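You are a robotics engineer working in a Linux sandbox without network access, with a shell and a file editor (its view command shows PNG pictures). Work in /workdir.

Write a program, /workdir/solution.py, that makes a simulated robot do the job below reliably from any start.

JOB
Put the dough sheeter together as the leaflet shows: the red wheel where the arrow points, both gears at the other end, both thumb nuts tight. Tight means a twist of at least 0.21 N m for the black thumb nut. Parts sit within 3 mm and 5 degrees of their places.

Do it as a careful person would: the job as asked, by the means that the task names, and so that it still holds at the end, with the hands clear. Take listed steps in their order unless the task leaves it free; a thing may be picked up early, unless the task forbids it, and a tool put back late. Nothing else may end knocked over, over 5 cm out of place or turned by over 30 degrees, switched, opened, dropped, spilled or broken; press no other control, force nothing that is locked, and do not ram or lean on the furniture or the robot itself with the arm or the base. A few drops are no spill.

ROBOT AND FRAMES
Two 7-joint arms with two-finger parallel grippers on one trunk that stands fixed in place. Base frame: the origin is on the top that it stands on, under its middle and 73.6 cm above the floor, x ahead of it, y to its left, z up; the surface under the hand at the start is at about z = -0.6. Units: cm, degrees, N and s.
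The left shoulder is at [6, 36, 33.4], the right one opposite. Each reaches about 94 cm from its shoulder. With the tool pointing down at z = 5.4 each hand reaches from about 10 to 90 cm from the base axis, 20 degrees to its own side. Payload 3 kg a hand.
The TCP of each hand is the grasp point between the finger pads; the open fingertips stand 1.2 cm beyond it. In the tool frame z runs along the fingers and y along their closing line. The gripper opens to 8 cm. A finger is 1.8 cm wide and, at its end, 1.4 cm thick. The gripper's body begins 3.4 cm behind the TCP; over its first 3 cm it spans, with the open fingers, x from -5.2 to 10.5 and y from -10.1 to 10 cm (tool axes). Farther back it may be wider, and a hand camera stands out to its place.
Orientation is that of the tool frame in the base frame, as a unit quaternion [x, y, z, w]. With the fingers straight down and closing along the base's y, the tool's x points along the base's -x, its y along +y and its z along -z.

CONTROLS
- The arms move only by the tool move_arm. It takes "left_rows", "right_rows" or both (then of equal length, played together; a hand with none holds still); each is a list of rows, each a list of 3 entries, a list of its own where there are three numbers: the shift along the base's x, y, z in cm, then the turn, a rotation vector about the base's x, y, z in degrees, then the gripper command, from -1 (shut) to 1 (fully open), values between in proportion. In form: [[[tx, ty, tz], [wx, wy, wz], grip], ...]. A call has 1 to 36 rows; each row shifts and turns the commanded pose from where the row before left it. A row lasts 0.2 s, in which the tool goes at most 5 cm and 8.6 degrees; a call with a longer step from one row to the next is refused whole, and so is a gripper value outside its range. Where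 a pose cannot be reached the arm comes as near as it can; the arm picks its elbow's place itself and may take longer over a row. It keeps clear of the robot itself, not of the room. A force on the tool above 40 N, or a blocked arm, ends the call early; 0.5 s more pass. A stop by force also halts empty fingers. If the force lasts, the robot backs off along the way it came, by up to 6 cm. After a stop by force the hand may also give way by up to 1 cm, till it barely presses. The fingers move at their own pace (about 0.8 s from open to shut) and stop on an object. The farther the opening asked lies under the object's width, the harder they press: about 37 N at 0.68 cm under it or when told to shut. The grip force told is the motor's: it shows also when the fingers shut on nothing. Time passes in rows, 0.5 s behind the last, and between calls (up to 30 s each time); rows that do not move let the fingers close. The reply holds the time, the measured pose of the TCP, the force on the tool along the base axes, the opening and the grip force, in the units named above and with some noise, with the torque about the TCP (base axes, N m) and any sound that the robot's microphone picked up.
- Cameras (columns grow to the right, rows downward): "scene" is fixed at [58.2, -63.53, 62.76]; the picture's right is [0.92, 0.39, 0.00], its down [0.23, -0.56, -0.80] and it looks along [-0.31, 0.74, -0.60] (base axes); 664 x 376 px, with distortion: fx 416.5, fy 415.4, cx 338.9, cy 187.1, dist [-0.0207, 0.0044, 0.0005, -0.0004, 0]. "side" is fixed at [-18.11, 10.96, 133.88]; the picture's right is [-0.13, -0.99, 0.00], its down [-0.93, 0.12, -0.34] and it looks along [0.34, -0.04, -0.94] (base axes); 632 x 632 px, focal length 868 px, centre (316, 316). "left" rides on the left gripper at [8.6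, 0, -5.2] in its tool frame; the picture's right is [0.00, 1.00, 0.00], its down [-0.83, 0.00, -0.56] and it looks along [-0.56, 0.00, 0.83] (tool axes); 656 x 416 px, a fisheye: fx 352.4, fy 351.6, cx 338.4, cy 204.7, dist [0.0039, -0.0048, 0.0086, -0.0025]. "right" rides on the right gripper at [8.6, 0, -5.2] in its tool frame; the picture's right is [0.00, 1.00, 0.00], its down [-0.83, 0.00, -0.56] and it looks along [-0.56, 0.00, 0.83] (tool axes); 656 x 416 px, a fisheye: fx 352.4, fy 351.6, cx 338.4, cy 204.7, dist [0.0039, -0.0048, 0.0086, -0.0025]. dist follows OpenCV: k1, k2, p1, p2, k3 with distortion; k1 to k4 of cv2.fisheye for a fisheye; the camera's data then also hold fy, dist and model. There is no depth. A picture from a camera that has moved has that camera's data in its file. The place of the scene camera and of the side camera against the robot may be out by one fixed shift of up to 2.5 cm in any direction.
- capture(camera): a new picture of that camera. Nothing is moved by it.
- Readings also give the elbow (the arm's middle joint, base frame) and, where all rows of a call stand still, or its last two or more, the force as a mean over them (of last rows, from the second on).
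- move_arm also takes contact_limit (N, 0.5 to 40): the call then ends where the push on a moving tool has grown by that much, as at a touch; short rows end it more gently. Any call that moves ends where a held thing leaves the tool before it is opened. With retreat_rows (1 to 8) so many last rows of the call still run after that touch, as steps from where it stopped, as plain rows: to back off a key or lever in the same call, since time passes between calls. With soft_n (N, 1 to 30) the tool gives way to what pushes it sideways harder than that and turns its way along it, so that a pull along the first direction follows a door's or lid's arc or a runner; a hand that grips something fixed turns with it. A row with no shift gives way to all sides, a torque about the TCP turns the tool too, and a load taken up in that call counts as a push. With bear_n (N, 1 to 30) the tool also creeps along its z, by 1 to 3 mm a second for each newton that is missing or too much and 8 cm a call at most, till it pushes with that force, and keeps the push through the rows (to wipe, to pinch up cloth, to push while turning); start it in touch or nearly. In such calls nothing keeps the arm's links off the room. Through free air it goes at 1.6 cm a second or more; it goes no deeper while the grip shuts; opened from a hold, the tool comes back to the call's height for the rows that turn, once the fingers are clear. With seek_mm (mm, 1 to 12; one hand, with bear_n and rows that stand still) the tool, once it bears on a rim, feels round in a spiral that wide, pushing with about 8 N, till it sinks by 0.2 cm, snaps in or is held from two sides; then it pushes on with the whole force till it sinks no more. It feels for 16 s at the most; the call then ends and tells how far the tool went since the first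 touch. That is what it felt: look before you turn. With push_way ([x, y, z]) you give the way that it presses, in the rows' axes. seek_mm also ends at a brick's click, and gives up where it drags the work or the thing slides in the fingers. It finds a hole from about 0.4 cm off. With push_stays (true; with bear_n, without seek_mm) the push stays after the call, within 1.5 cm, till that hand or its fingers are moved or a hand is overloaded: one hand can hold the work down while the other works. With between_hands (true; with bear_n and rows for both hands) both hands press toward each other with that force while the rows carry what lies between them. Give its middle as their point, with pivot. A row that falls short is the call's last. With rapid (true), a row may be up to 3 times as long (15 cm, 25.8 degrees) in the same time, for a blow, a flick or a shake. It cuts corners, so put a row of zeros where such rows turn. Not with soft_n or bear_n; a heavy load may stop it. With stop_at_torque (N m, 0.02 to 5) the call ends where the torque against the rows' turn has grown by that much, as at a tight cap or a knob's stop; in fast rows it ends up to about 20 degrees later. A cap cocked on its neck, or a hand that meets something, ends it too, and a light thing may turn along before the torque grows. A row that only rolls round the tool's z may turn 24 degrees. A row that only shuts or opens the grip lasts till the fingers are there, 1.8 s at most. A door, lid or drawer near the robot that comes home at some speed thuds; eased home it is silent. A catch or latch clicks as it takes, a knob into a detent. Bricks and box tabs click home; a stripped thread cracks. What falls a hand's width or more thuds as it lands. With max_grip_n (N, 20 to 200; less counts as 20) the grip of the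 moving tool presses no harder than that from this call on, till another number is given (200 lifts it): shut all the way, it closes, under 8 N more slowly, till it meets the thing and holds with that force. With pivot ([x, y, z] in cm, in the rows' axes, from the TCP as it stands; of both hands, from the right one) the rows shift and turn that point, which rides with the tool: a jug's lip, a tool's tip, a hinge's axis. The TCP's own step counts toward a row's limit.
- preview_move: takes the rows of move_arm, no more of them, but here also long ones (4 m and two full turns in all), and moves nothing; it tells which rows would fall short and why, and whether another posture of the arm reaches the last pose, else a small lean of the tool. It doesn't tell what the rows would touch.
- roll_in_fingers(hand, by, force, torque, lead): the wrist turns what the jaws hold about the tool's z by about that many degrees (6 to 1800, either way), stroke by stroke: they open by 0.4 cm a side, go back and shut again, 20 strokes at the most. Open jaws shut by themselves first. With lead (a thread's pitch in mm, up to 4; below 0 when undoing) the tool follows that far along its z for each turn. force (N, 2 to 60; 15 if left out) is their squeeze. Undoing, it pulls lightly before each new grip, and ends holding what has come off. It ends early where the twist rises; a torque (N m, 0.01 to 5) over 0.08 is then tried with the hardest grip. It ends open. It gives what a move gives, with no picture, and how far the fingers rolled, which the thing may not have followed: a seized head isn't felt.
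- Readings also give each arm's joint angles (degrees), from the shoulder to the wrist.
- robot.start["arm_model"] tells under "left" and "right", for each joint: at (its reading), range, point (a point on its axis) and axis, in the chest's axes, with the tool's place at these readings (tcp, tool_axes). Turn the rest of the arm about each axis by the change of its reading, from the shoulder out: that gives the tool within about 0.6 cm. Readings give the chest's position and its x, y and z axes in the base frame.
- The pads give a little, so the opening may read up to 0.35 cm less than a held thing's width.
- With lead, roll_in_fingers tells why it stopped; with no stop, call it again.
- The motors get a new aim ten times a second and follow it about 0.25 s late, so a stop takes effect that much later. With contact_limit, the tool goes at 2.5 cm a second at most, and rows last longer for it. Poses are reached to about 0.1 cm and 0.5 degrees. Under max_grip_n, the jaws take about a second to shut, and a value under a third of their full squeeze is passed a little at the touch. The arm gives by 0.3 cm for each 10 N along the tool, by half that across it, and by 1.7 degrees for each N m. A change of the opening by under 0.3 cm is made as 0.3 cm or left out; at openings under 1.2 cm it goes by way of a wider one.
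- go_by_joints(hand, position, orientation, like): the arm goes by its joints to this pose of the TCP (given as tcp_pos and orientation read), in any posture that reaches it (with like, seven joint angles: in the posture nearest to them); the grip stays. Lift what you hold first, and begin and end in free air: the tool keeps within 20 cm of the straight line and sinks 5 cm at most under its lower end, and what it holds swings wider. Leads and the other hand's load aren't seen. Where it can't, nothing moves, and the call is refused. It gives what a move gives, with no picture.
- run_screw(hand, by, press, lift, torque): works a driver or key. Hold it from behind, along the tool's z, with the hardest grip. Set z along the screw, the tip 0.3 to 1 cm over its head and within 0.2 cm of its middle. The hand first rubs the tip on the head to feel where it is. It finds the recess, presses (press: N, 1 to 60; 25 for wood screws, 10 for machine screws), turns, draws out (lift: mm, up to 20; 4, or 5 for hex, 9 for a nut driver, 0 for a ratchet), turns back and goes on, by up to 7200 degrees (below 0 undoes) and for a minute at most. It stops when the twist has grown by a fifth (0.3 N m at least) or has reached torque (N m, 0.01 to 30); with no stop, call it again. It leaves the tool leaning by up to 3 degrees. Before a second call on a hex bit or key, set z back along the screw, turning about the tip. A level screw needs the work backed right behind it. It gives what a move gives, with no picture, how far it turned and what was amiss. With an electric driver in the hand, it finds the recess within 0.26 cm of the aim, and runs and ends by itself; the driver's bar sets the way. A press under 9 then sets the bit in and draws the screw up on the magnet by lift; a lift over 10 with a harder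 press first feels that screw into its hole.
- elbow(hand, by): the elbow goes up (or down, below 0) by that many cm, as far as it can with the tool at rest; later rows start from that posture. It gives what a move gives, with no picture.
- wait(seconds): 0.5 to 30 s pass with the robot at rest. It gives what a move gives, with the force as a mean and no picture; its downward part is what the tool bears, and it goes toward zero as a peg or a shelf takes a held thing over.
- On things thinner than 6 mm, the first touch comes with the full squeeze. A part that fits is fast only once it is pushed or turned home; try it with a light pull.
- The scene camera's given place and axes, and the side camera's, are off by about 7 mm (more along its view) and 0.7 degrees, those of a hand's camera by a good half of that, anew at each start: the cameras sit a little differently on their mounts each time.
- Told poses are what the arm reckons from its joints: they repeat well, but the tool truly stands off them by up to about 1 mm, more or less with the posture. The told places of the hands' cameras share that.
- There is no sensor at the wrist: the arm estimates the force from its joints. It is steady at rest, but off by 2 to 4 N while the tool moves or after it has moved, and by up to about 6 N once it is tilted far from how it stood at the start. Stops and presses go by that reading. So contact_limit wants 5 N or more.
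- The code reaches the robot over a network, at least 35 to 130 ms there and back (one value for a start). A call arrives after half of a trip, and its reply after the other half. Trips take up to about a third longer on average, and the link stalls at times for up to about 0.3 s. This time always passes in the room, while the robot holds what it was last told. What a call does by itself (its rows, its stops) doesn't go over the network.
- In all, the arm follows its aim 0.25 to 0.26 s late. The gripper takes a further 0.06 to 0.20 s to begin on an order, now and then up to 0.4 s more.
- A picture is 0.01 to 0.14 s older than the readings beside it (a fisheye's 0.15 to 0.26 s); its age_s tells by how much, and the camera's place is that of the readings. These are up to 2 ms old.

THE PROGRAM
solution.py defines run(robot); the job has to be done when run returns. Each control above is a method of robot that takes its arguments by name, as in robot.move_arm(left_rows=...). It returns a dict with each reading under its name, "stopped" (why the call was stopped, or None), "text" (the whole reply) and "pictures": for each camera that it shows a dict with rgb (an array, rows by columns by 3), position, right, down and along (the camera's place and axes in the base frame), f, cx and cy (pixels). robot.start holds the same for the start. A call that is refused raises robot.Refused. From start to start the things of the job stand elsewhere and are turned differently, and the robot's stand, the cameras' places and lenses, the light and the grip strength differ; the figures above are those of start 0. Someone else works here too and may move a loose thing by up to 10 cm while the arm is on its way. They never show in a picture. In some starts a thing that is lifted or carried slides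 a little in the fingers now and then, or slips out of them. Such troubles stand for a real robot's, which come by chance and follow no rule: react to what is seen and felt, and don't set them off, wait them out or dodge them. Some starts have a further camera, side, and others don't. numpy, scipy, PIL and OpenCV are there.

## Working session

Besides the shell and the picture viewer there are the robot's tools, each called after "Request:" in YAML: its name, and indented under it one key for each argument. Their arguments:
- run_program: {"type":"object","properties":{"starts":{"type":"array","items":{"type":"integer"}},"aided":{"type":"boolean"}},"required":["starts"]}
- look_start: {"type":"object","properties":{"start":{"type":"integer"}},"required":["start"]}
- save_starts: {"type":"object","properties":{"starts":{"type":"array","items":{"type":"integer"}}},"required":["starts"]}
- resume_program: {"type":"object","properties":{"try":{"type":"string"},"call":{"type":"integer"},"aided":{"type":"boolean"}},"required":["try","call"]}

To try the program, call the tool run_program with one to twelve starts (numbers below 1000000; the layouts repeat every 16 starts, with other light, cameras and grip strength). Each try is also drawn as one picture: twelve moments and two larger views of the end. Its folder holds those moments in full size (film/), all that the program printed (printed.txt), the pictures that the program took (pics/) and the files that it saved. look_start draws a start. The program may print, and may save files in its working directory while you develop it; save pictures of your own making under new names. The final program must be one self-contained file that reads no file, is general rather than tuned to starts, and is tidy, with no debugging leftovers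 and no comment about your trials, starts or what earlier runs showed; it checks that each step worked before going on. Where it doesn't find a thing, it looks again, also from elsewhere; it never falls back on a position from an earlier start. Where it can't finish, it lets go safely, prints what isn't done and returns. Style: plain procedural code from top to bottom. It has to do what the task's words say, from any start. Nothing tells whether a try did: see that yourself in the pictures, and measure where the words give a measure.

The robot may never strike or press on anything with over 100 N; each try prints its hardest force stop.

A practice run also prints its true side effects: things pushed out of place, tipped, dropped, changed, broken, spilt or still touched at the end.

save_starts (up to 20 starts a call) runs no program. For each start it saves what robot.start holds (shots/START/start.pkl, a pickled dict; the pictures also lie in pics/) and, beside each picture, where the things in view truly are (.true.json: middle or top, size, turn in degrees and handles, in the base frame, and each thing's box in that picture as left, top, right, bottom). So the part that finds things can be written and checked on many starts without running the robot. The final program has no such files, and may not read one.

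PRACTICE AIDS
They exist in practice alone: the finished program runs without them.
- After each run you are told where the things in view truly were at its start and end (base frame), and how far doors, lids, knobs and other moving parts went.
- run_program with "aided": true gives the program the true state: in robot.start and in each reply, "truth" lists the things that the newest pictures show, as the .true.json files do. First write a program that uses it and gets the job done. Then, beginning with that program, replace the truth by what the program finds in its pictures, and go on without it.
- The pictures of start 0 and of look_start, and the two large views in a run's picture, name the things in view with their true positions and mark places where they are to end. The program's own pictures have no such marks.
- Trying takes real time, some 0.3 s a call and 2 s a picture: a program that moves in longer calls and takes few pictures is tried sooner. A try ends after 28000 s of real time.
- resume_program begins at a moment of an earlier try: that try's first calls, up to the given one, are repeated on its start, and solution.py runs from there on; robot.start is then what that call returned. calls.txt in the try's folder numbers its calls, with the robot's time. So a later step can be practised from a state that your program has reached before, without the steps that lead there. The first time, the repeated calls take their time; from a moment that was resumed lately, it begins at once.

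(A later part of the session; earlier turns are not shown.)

```bash
cd /workdir && ls && wc -l src/*.py && cat src/a_head.py src/b_models.py
```

```text
__pycache__
build.sh
cal0.pkl
dbg.py
dev.py
fake.py
frames.pkl
lib0.py
mont.py
off.py
pics
pk.py
rooms.pkl
runs
shots
solution.py
src
start0
t1.py
t10.py
t11.py
t12.py
t13.py
t14.py
t15.py
t16.py
t17.py
t18.py
t2.py
t3.py
t4.py
t5.py
t6.py
t7.py
t8.py
t9.py
t_survey.py
test_go.py
tr.py
v
   79 src/a_head.py
  109 src/b_models.py
  216 src/c_edges.py
   97 src/d_arm.py
  308 src/e_motion.py
  221 src/f_find.py
  137 src/g_room.py
   96 src/h_parts.py
  316 src/i_grips.py
 1579 total
"""Assembles the dough sheeter with two arms and their hand cameras.

Lengths are cm, angles degrees unless named otherwise. A pose is a 4 x 4 matrix.
"""
import cv2
import numpy as np
from scipy.spatial import cKDTree
from scipy.spatial.distance import cdist
from scipy.spatial.transform import Rotation

HANDS = ('left', 'right')
OTHER = {'left': 'right', 'right': 'left'}
X, Y, Z = np.eye(3)
DOWN = np.diag([-1.0, 1.0, -1.0])


# ---------------------------------------------------------------- poses

def turn(axis, degrees):
    """Rotation matrix about an axis."""
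    axis = np.asarray(axis, float)
    return cv2.Rodrigues(axis / np.linalg.norm(axis) * np.radians(degrees))[0]


def pose(place=(0, 0, 0), axes=None):
    matrix = np.eye(4)
    matrix[:3, 3] = place
    if axes is not None:
        matrix[:3, :3] = axes
    return matrix


def nudge(six):
    """Pose from a shift and a rotation vector in degrees."""
    return pose(six[:3], cv2.Rodrigues(np.radians(six[3:6]))[0])


def inverse(matrix):
    return pose(-matrix[:3, :3].T @ matrix[:3, 3], matrix[:3, :3].T)


def apply(matrix, points):
    return np.asarray(points, float) @ matrix[:3, :3].T + matrix[:3, 3]


def shifted(matrix, by):
    return pose(matrix[:3, 3] + by, matrix[:3, :3])


def rotation_vector(axes):
    return np.degrees(Rotation.from_matrix(axes).as_rotvec())


def angle_between(first, second):
    cosine = (np.trace(first[:3, :3].T @ second[:3, :3]) - 1) / 2
    return np.degrees(np.arccos(np.clip(cosine, -1, 1)))


def distance(first, second):
    return np.linalg.norm(first[:3, 3] - second[:3, 3])


def unit(vector):
    return vector / np.maximum(np.linalg.norm(vector, axis=-1, keepdims=True), 1e-9)


def heading(vector):
    return np.degrees(np.arctan2(vector[1], vector[0]))


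def slant(vector):
    """How far a direction is from straight up."""
    return np.degrees(np.arccos(np.clip(vector[2], -1, 1)))


def wrapped(degrees):
    return (degrees + 180) % 360 - 180


# ---------------------------------------------------------------- shapes
# A solid is a row: kind, middle, half sizes, taper. The sheeter's parts are given at a nominal
# size; the one scale that they share is measured on the frame.

BOX, ROD_X, ROD_Z, HOLE = range(4)
SIGNS = (-1, 1)


def box(middle, half, taper=0.0):
    return [BOX, *middle, *half, taper]


def rod_x(start, end, radius, z=0.0):
    return [ROD_X, (start + end) / 2, 0, z, (end - start) / 2, radius, radius, 0]


def rod_z(x, y, foot, top, radius, kind=ROD_Z):
    return [kind, x, y, (foot + top) / 2, radius, radius, (top - foot) / 2, 0]


def pillar(x, y, foot, top, half_x, half_y, taper=0.0):
    return box((x, y, (foot + top) / 2), (half_x, half_y, (top - foot) / 2), taper)


def model(solids, spacing):
    return {'solids': np.array(solids, float), 'spacing': spacing}


def parts_board(half_length, half_width):
    return model([pillar(0, 0, 0, 1.0, half_length, half_width)]
                 + [pillar(a * 4.95, half_width - 4.8, 1.0, 1.85, 0.6, 3.1) for a in SIGNS], 0.4)


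# The frame's x runs along the rollers towards the wheel, z = 0 is the table.
UPRIGHT_X, STUD_Y, PIN_X, PIN_Y = 7.27, 2.07, 3.53, 6.05
BASE_TOP, SLOT_FLOOR, PIN_POST_TOP, PIN_TOP, UPRIGHT_TOP, STUD_TOP = 0.78, 4.42, 6.7, 7.42, 13.02, 15.1
BRIDGE_THICKNESS = 0.78
CORNERS = [(a, b) for a in SIGNS for b in SIGNS]
ROLLER = [rod_x(-6.0, 6.0, 2.02), rod_x(-6.24, 6.24, 1.35), rod_x(-9.55, -8.68, 2.15)]
MODELS = {
    'frame': model(
        [pillar(0, 0, 0, BASE_TOP, 10.0, 8.5)]
        + [pillar(a * UPRIGHT_X, 0, BASE_TOP, SLOT_FLOOR, 0.79, 1.06) for a in SIGNS]
        + [rod_z(a * UPRIGHT_X, a * STUD_Y, UPRIGHT_TOP, STUD_TOP, 0.39) for a in SIGNS]
        + [pillar(a * UPRIGHT_X, b * 2.085, BASE_TOP, 12.7, 0.79, 1.025) for a, b in CORNERS]
        + [pillar(a * UPRIGHT_X, b * 2.085, 12.7, UPRIGHT_TOP, 0.79, 1.025, 0.18) for a, b in CORNERS]
        + [pillar(a * PIN_X, b * PIN_Y, BASE_TOP, PIN_POST_TOP, 0.84, 1.15) for a, b in CORNERS]
        + [rod_z(a * PIN_X, b * PIN_Y, PIN_POST_TOP, PIN_TOP, 0.3) for a, b in CORNERS]
        + [rod_z(a * 8.55, b * 7.07, BASE_TOP, 0.92, 0.51) for a, b in CORNERS], 0.5),
    'wheel roller': model(ROLLER + [rod_x(-8.68, 8.67, 1.0), rod_x(8.67, 9.9, 3.42)], 0.3),
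    'plain roller': model(ROLLER + [rod_x(-8.68, 8.06, 1.0)], 0.3),
    'block': model([box((0, 0, 0), (0.89, 0.98, 1.07))]
                   + [box((a * 1.005, 0, 0), (0.115, 1.39, 0.64)) for a in SIGNS], 0.15),
    'bridge': model([pillar(0, 0, 0, BRIDGE_THICKNESS, 8.52, 2.94), pillar(0, 0, BRIDGE_THICKNESS, 2.68, 3.36, 0.69)]
                    + [rod_z(a * UPRIGHT_X, a * STUD_Y, 0, BRIDGE_THICKNESS, 0.45, HOLE) for a in SIGNS], 0.3),
    'nut': model([rod_z(0, 0, -0.35, 0.72, 1.43), rod_z(0, 0, -0.75, -0.35, 0.9),
                  rod_z(0, 0, -0.75, 0.72, 0.39, HOLE)], 0.15),
    'plate': model([pillar(0, 0, 0, 0.58, 5.16, 2.83)] + [pillar(a * 5.405, 0, 0, 2.33, 0.245, 2.83) for a in SIGNS]
                   + [rod_z(a * PIN_X, 0, 0, 0.58, 0.42, HOLE) for a in SIGNS], 0.25),
    'rest': model([pillar(0, 0, 0, 1.0, 9.62, 8.01)] + [pillar(a * 7.3, b * 4.56, 1.0, 3.95, 0.58, 1.9) for a, b in CORNERS]
                  + [pillar(a * 7.3, b * 4.56 + c * 1.5, 3.95, 5.15, 0.58, 0.4) for a, b in CORNERS for c in SIGNS], 0.4),
}
SHEET = model([box((0, 0, -0.1), (20.45, 15.3, 0.1))], 1.0)
LEAFLET = model([box((0, 0, -7), (20.9, 15.6, 7))], 0.8)
LEAFLET_LEAN = 57.5
CRANK_SWEEP = np.array([rod_x(9.9, 12.3, 3.2)])

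# The hand in the tool's axes, and the robot's fixed parts in the base frame.
CAMERA_AXES = turn(Y, -34.23) @ turn(Z, 90)
NOMINAL_MOUNT = pose((8.55, 0, -5.1), CAMERA_AXES)
HAND_BODY = [
    (pose(), np.array([pillar(0, 0, -5.2, -3.4, 1.9, 10.05), pillar(0, 0, -7.4, -5.2, 2.55, 10.2),
                       pillar(0, 0, -10.8, -7.4, 3.15, 10.4), pillar(0, 0, -14.6, -10.8, 2.4, 10.2),
                       pillar(-4.1, 0, -8.6, -4.45, 1.1, 1.65), rod_z(0, 0, -19, -10.7, 4.5)])),
    (pose((9.1, 0, -6.45), CAMERA_AXES), np.array([box((0, 0, 0), (1.3, 1.3, 1.35))])),
    (pose((5.7, 0, -8.4), turn(Y, -29)), np.array([box((0, 0, 0), (3.6, 0.55, 0.6))]))]
ROBOT_FIXED = [
    (pose(), np.array([rod_z(0, 0, -1, 6, 5.1), pillar(-2.3, 0, 6, 11.5, 10.1, 2.8)]
                      + [pillar(3, a * 36, -1, 0, 13, 10) for a in SIGNS]
                      + [pillar(-1.5, a * 36, 0, 9, 8.2, 9.4) for a in SIGNS]
                      + [rod_z(6, a * 36, 0, 14, 7.3) for a in SIGNS])),
    (pose((0.3, 0, 11), turn(Y, -11.5)), np.array([rod_z(0, 0, 0, 75, 2.0), pillar(1, 0, 70, 90, 8, 8)]))]


def finger_solids(opening):
    return np.array([pillar(0, a * (opening / 2 + (inner + outer) / 2), back, tip, half, (outer - inner) / 2)
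                     for a in SIGNS for back, tip, inner, outer, half in (
                         (-0.2, 1.2, 0, 1.42, 0.9), (-1.4, -0.2, 0, 1.95, 0.95), (-3.4, -1.4, 0.2, 2.6, 1.05))])


def scaled(solids, scale):
    return solids * np.r_[1, np.full(7, scale)]


def surface_points(solids, spacing):
    """Points all over the solids' faces."""
    found = []
    for solid in solids[solids[:, 0] != HOLE]:
        lines = [np.linspace(-1, 1, int(np.ceil(2 * half / spacing)) + 1) for half in solid[4:7]]
        spots = np.stack(np.meshgrid(*lines, indexing='ij'), -1).reshape(-1, 3)
        spots = spots[np.abs(spots).max(1) == 1]
        if solid[0] != BOX:
            across = [1, 2] if solid[0] == ROD_X else [0, 1]
            spots[:, across] = unit(spots[:, across]) * np.abs(spots[:, across]).max(1, keepdims=True)
        found.append(solid_points(solid[None], np.zeros(len(spots), int), spots))
    points = np.concatenate(found)
    return points[inside_distance(solids, points) > -0.02]
```

```bash
cd /workdir && cat src/c_edges.py src/d_arm.py
```

```text
# ---------------------------------------------------------------- cameras and edge fitting

def project(lens, points):
    """Pixels of points given in the axes of a fisheye camera."""
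    radius = np.maximum(np.hypot(points[..., 0], points[..., 1]), 1e-9)
    angle = np.arctan2(radius, points[..., 2])
    square = angle * angle
    k = lens['dist']
    spread = angle * (1 + square * (k[0] + square * (k[1] + square * (k[2] + square * k[3])))) / radius
    return points[..., :2] * spread[..., None] * lens['f'] + lens['centre']


def pixel_rays(lens, pixels):
    """Unit rays, in the camera's axes, through pixels."""
    flat = (np.asarray(pixels, float) - lens['centre']) / lens['f']
    spread = np.maximum(np.linalg.norm(flat, axis=-1), 1e-9)
    angle, k = spread, lens['dist']
    for _ in range(4):
        square = angle * angle
        angle = spread / (1 + square * (k[0] + square * (k[1] + square * (k[2] + square * k[3]))))
    return np.concatenate([flat * (np.sin(angle) / spread)[..., None], np.cos(angle)[..., None]], -1)


def inside_distance(solids, points):
    """Signed distance from each point to the nearest of the solids."""
    solids = solids[solids[:, 0] != HOLE]
    offset = np.abs(points[:, None, :] - solids[:, 1:4])
    over = offset - solids[:, 4:7]
    for kind, (first, second) in ((ROD_X, (1, 2)), (ROD_Z, (0, 1))):
        rods = solids[:, 0] == kind
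        if rods.any():
            radial = np.hypot(offset[:, rods, first], offset[:, rods, second])
            over[:, rods, first] = radial - solids[rods, 4 + first]
            over[:, rods, second] = -1e3
    outside = np.sqrt((np.maximum(over, 0) ** 2).sum(-1))
    return (outside + np.minimum(over.max(-1), 0)).min(1)


def hidden(solids, eye, points, shrink=0.04):
    """Which points the solids hide from an eye, all in the solids' own axes."""
    solids = solids[solids[:, 0] != HOLE]
    start = eye - solids[:, 1:4]
    way = (points - eye)[:, None, :] + 1e-9
    half = solids[:, 4:7] - shrink
    half[:, :2] -= solids[:, 7:8]
    first, second = (-half - start) / way, (half - start) / way
    enter, leave = np.minimum(first, second).max(-1), np.maximum(first, second).min(-1)
    for kind, across in ((ROD_X, [1, 2]), (ROD_Z, [0, 1])):
        rods = solids[:, 0] == kind
        if rods.any():
            origin, direction = start[rods][:, across], way[:, :, across]
            a = (direction ** 2).sum(-1)
            b = (direction * origin).sum(-1)
            root = b * b - a * ((origin ** 2).sum(-1) - half[rods, across[0]] ** 2)
            reach = np.sqrt(np.maximum(root, 0))
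            enter[:, rods] = np.maximum(enter[:, rods], (-b - reach) / a)
            leave[:, rods] = np.where(root > 0, np.minimum(leave[:, rods], (-b + reach) / a), -1)
    return ((enter < leave) & (enter < 1) & (leave > 0)).any(1)


def solid_points(solids, owner, spots):
    """Points given as shares of their solids' half sizes."""
    half = solids[owner, 4:7].copy()
    half[:, :2] -= solids[owner, 7:8] * (spots[:, 2:3] + 1) / 2
    return solids[owner, 1:4] + half * spots


def crease_spots(solids, spacing):
    """Samples of the sharp edges: owning solid, spot, and a second spot further along the edge."""
    rows = []
    for index, solid in enumerate(solids):
        if solid[0] == BOX:
            for axis in range(3):
                count = max(2, int(round(2 * solid[4 + axis] / spacing)))
                for first in (-1, 1):
                    for second in (-1, 1):
                        for share in (np.arange(count) + 0.5) / count * 2 - 1:
                            spot = np.roll([share, first, second], axis)
                            rows.append([index, *spot, *(spot + 0.01 * np.eye(3)[axis])])
        else:
            axis = 0 if solid[0] == ROD_X else 2
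            count = max(12, int(2 * np.pi * solid[5] / spacing))
            for end in (-1, 1):
                for angle in np.arange(count) * 2 * np.pi / count:
                    rows.append([index, *np.roll([end, np.cos(angle), np.sin(angle)], axis),
                                 *np.roll([end, np.cos(angle + 0.01), np.sin(angle + 0.01)], axis)])
    rows = np.array(rows)
    owner, spots, ahead = rows[:, 0].astype(int), rows[:, 1:4], rows[:, 4:7]
    points = solid_points(solids, owner, spots)
    along = unit(solid_points(solids, owner, ahead) - points)
    side = unit(np.cross(along, np.where(np.abs(along[:, 2:3]) > 0.9, X, Z) + 1e-6))
    side = np.where((solids[owner, :1] == ROD_X), X, side)
    other = np.cross(along, side)
    filled = sum(inside_distance(solids, points + 0.03 * (a * side + b * other)) < 0
                 for a in (-1, 1) for b in (-1, 1))
    sharp = (filled % 2 == 1) | (solids[owner, 0] == HOLE) | (solids[owner, 7] > 0)
    return owner[sharp], spots[sharp], ahead[sharp]


def outline_spots(model, eye):
    """The sharp edges plus the flanks of the round solids as an eye sees them."""
    solids = model['solids']
    if 'creases' not in model:
        model['creases'] = crease_spots(solids, model['spacing'])
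    owner, spots, ahead = ([part] for part in model['creases'])
    for index in np.flatnonzero((solids[:, 0] == ROD_X) | (solids[:, 0] == ROD_Z)):
        axis = 0 if solids[index, 0] == ROD_X else 2
        _, a, b = np.roll(eye - solids[index, 1:4], -axis)
        count = int(round(2 * solids[index, 4 + axis] / model['spacing']))
        if count == 0 or np.hypot(a, b) <= solids[index, 5]:
            continue
        shares = (np.arange(count) + 0.5) / count * 2 - 1
        for sign in (-1, 1):
            angle = np.arctan2(b, a) + sign * np.arccos(solids[index, 5] / np.hypot(a, b))
            flank = np.roll(np.c_[shares, np.tile([np.cos(angle), np.sin(angle)], (count, 1))], axis, 1)
            owner.append(np.full(count, index))
            spots.append(flank)
            ahead.append(flank + 0.01 * np.eye(3)[axis])
    return np.concatenate(owner), np.concatenate(spots), np.concatenate(ahead)


def visible_edges(view, model, seen, scale, screens):
    """Edge samples that show in a view; seen and the screens' poses are in the camera's axes."""
    solids = model['solids']
    eye = inverse(seen)[:3, 3] / scale
    owner, spots, ahead = outline_spots(model, eye)
    points = solid_points(solids, owner, spots)
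    in_camera = apply(seen, points * scale)
    pixels = project(view['lens'], in_camera)
    step = project(view['lens'], apply(seen, solid_points(solids, owner, ahead) * scale)) - pixels
    height, width = view['image'].shape[:2]
    good = (in_camera[:, 2] > 1) & (pixels > 5).all(1) & (pixels < [width - 6, height - 6]).all(1)
    good[good] = ~hidden(solids, eye, points[good] + 0.03 * unit(eye - points[good]))
    good &= (solids[owner, 0] != HOLE) | (spots[:, 2] * (eye[2] - solids[owner, 3]) > 0)
    for screen, screen_seen, screen_scale in screens:
        back = inverse(screen_seen)
        good[good] = ~hidden(screen, back[:3, 3] / screen_scale, apply(back, in_camera[good]) / screen_scale)
    along = unit(step[good])
    return {'points': points[good], 'pixels': pixels[good], 'normal': np.c_[-along[:, 1], along[:, 0]],
            'owner': owner[good], 'spots': spots[good]}


def sample(image, pixels):
    pixels = pixels.astype(np.float32)
    return cv2.remap(image, pixels[..., 0], pixels[..., 1], cv2.INTER_LINEAR, borderMode=cv2.BORDER_REPLICATE)


def edge_candidates(view, edges, reach):
    """For each sample the offsets along its normal of the strongest colour steps, with their strengths."""
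    steps = np.arange(-reach - 1.5, reach + 1.6, 0.5)
    normal = edges['normal']
    along = np.c_[normal[:, 1], -normal[:, 0]]
    line = edges['pixels'][:, None] + steps[None, :, None] * normal[:, None]
    profile = sum(sample(view['image'], line + side * along[:, None]) for side in (-1.3, 0, 1.3)) / 3
    slope = np.linalg.norm(profile[:, 4:] - profile[:, :-4], axis=-1)
    before, here, after = slope[:, :-2], slope[:, 1:-1], slope[:, 2:]
    peaks = np.where((here >= before) & (here > after), here, 0)
    offsets = steps[3:-3] + 0.25 * (before - after) / np.minimum(before - 2 * here + after, -1e-6)
    best = np.argsort(-peaks, 1)[:, :4]
    rows = np.arange(len(peaks))[:, None]
    strength = np.clip((peaks[rows, best] - view['grain']) / (peaks[rows, best] + 2 * view['grain']), 0, 1)
    return np.where(strength > 0, offsets[rows, best], 1e3), strength


def fit_edges(sights, place, start, spread, reaches=(8, 5, 3, 2)):
    """Fits models to the edges in pictures.

    sights: (view, model, screens) each. place(values) gives for each sight the model's pose in the
    camera's axes and its scale. start and spread are the prior of the values.
    Returns the values, the share of edges that were found, and the values' covariance.
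    """
    start, spread = np.asarray(start, float), np.asarray(spread, float)
    values, share, normal_matrix = start.copy(), 0.0, np.diag(spread ** -2.0)

    def offsets_of(found, at):
        placed = place(at)
        return np.concatenate([
            ((project(sights[index][0]['lens'], apply(placed[index][0], edges['points'] * placed[index][1]))
              - edges['pixels']) * edges['normal']).sum(1) for index, edges in found])

    for reach in reaches:
        found = [(index, visible_edges(view, model, seen, scale, screens))
                 for index, ((view, model, screens), (seen, scale)) in enumerate(zip(sights, place(values)))]
        found = [(index, edges) for index, edges in found if len(edges['points'])]
        if not found:
            return values, 0.0, np.linalg.inv(normal_matrix)
        candidates = [edge_candidates(sights[index][0], edges, reach) for index, edges in found]
        offsets, strength = (np.concatenate(part) for part in zip(*candidates))
        slope = np.array([offsets_of(found, values + step) / 1e-3 for step in np.eye(len(values)) * 1e-3]).T
        change = np.zeros(len(values))
        for width in np.geomspace(reach * 0.6, max(0.6, reach * 0.2), 6):
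            miss = offsets - (slope @ change)[:, None]
            pull = strength * np.exp(-0.5 * (miss / width) ** 2)
            pull = pull / (pull.sum(1, keepdims=True) + 0.15) * strength / max(width, 1.0) ** 2
            weight = pull.sum(1)
            normal_matrix = slope.T @ (slope * weight[:, None]) + np.diag(spread ** -2.0)
            change += np.linalg.solve(normal_matrix,
                                      slope.T @ (pull * miss).sum(1) + (start - values - change) / spread ** 2)
        miss = offsets - (slope @ change)[:, None]
        share = float(np.mean((np.sqrt(strength) * np.exp(-0.5 * (miss / 0.8) ** 2)).max(1)))
        values = values + change
    return values, share, np.linalg.inv(normal_matrix)


def make_view(picture, hand, mount, opening):
    """A hand camera's picture made ready for fitting; tool is the hand's pose when it was taken."""
    told = pose(picture['position'], np.c_[picture['right'], picture['down'], picture['along']])
    told[:3, :3] = Rotation.from_matrix(told[:3, :3]).as_matrix()
    image = cv2.GaussianBlur(np.log(picture['rgb'].astype(np.float32) + 30), (0, 0), 0.6)
    steps = np.linalg.norm(image[:, 2:] - image[:, :-2], axis=-1)
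    lens = {'f': np.array([picture['f'], picture['fy']]), 'dist': np.asarray(picture['dist']),
            'centre': np.array([picture['cx'], picture['cy']])}
    return {'hand': hand, 'rgb': picture['rgb'], 'image': image, 'lens': lens, 'opening': opening,
            'tool': told @ inverse(mount), 'grain': max(0.012, 1.3 * float(np.median(steps)))}


# ---------------------------------------------------------------- arm kinematics

def make_arm(start, hand):
    """Joint axes and a cover of spheres (link, middle, radius) from the robot's own description."""
    told = start['arm_model'][hand]
    chest = np.array(start['chest position'], float)
    point, axis = np.array(told['point']) + chest, unit(np.array(told['axis']))
    tool = pose(told['tcp'] + chest, Rotation.from_matrix(np.array(told['tool_axes']).T).as_matrix())
    shoulder, upper, elbow, wrist = point[1], point[2], point[3], point[4]
    fore = axis[4] * np.sign((wrist - elbow) @ axis[4])
    spheres = [(0, shoulder - Z * drop, 6.2) for drop in (7, 13, 19)]
    spheres += [(1, shoulder + (upper - shoulder) * share, 6.2) for share in (0.25, 0.45, 0.65, 0.85)]
    spheres += [(3, wrist - fore * back, 6.0) for back in (38, 32, 26, 20)]
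    spheres += [(4, wrist, 5.8)]
    for a in SIGNS:
        spheres += [(0, shoulder + a * 6.5 * axis[1], 6.5), (2, elbow + a * 5.5 * axis[3], 6.2),
                    (4, wrist + a * 7.5 * axis[5], 5.0)]
        spheres += [(4, wrist - fore * back + a * aside * axis[5], 4.0) for back, aside in ((7, 8.5), (14, 6.5))]
    spheres += [(5, apply(tool, (0, 0, -back)), 5.2) for back in (18, 24)]
    link, middle, radius = (np.array(column) for column in zip(*spheres))
    cross = np.array([np.cross(np.eye(3), way) for way in axis])
    return {'at': np.array(told['at']), 'range': np.array(told['range']), 'point': point, 'axis': axis,
            'cross': cross, 'tool': tool, 'link': link, 'middle': middle, 'radius': radius}


def link_motions(arm, joints):
    """For rows of joint angles, how each link is turned and shifted from the described posture."""
    angle = np.radians(joints - arm['at'])[:, :, None, None]
    single = np.eye(3) + np.sin(angle) * arm['cross'] + (1 - np.cos(angle)) * (arm['cross'] @ arm['cross'])
    offset = arm['point'] - (single @ arm['point'][:, :, None])[..., 0]
    turns, shifts = [single[:, 0]], [offset[:, 0]]
    for joint in range(1, 7):
        shifts.append(shifts[-1] + (turns[-1] @ offset[:, joint, :, None])[..., 0])
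        turns.append(turns[-1] @ single[:, joint])
    return np.stack(turns, 1), np.stack(shifts, 1)


def tool_poses(arm, turns, shifts):
    poses = np.tile(np.eye(4), (len(turns), 1, 1))
    poses[:, :3, :3], poses[:, :3, 3] = turns[:, 6], shifts[:, 6]
    return poses @ arm['tool']


def sphere_middles(arm, turns, shifts):
    return (turns[:, arm['link']] @ arm['middle'][:, :, None])[..., 0] + shifts[:, arm['link']]


def solve_joints(arm, joints, targets, rounds, frozen=None):
    """Damped least squares towards the target poses; gives the joints and whether each got there."""
    joints = np.array(joints, float)
    for index in range(rounds + 1):
        turns, shifts = link_motions(arm, joints)
        poses = tool_poses(arm, turns, shifts)
        swing = Rotation.from_matrix(targets[..., :3, :3] @ poses[:, :3, :3].transpose(0, 2, 1)).as_rotvec()
        error = np.c_[targets[..., :3, 3] - poses[:, :3, 3], 25 * swing]
        size = np.linalg.norm(error, axis=1)
        if index == rounds or size.max() < 0.01:
            return joints, size < 0.08
        axes = (turns @ arm['axis'][:, :, None])[..., 0]
        points = (turns @ arm['point'][:, :, None])[..., 0] + shifts
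        slope = np.concatenate([np.cross(axes, poses[:, None, :3, 3] - points), 25 * axes], 2)
        if frozen is not None:
            slope[:, frozen] = 0
        error *= np.minimum(1, 12 / np.maximum(size, 1e-9))[:, None]
        damping = (0.2 + np.minimum(size, 10))[:, None, None] * np.eye(6)
        step = slope @ np.linalg.solve(slope.transpose(0, 2, 1) @ slope + damping, error[:, :, None])
        joints = np.clip(joints + np.degrees(step[..., 0]), *arm['range'].T)


def postures(arm, targets):
    """Postures with differently swung elbows that put the tool at the targets, with each one's target."""
    inward = np.sign(arm['axis'][0][2])
    seeds, which = [], []
    for index, target in enumerate(targets):
        bearing = inward * heading(target[:3, 3] - arm['point'][0])
        roll = wrapped(bearing - inward * heading(-target[:3, 0]) + 45) - 45
        for swing in (0, -20, 20, -40, 40, -60, 60, -80, 80, -100, 100):
            for wrap in [0] if abs(roll + 45) < 110 else [0, -360 * np.sign(roll + 45)]:
                seeds.append([bearing - swing, -10, swing, 135, 0, 50, np.clip(roll + wrap, -200, 110)])
                which.append(index)
    joints, reached = solve_joints(arm, seeds, np.array(targets)[which], 28, frozen=2)
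    return joints[reached], np.array(which)[reached]


def limit_room(arm, joints):
    return np.minimum(joints - arm['range'][:, 0], arm['range'][:, 1] - joints).min(-1)


def between(first, second, step=3.0, step_angle=8.0):
    """Poses along the straight way from one pose to another, without the first."""
    swing = rotation_vector(second[:3, :3] @ first[:3, :3].T)
    count = int(max(1, np.ceil(distance(first, second) / step), np.ceil(np.linalg.norm(swing) / step_angle)))
    return [pose(first[:3, 3] + share * (second[:3, 3] - first[:3, 3]),
                 nudge(np.r_[0, 0, 0, swing * share])[:3, :3] @ first[:3, :3])
            for share in np.arange(1, count + 1) / count]
```

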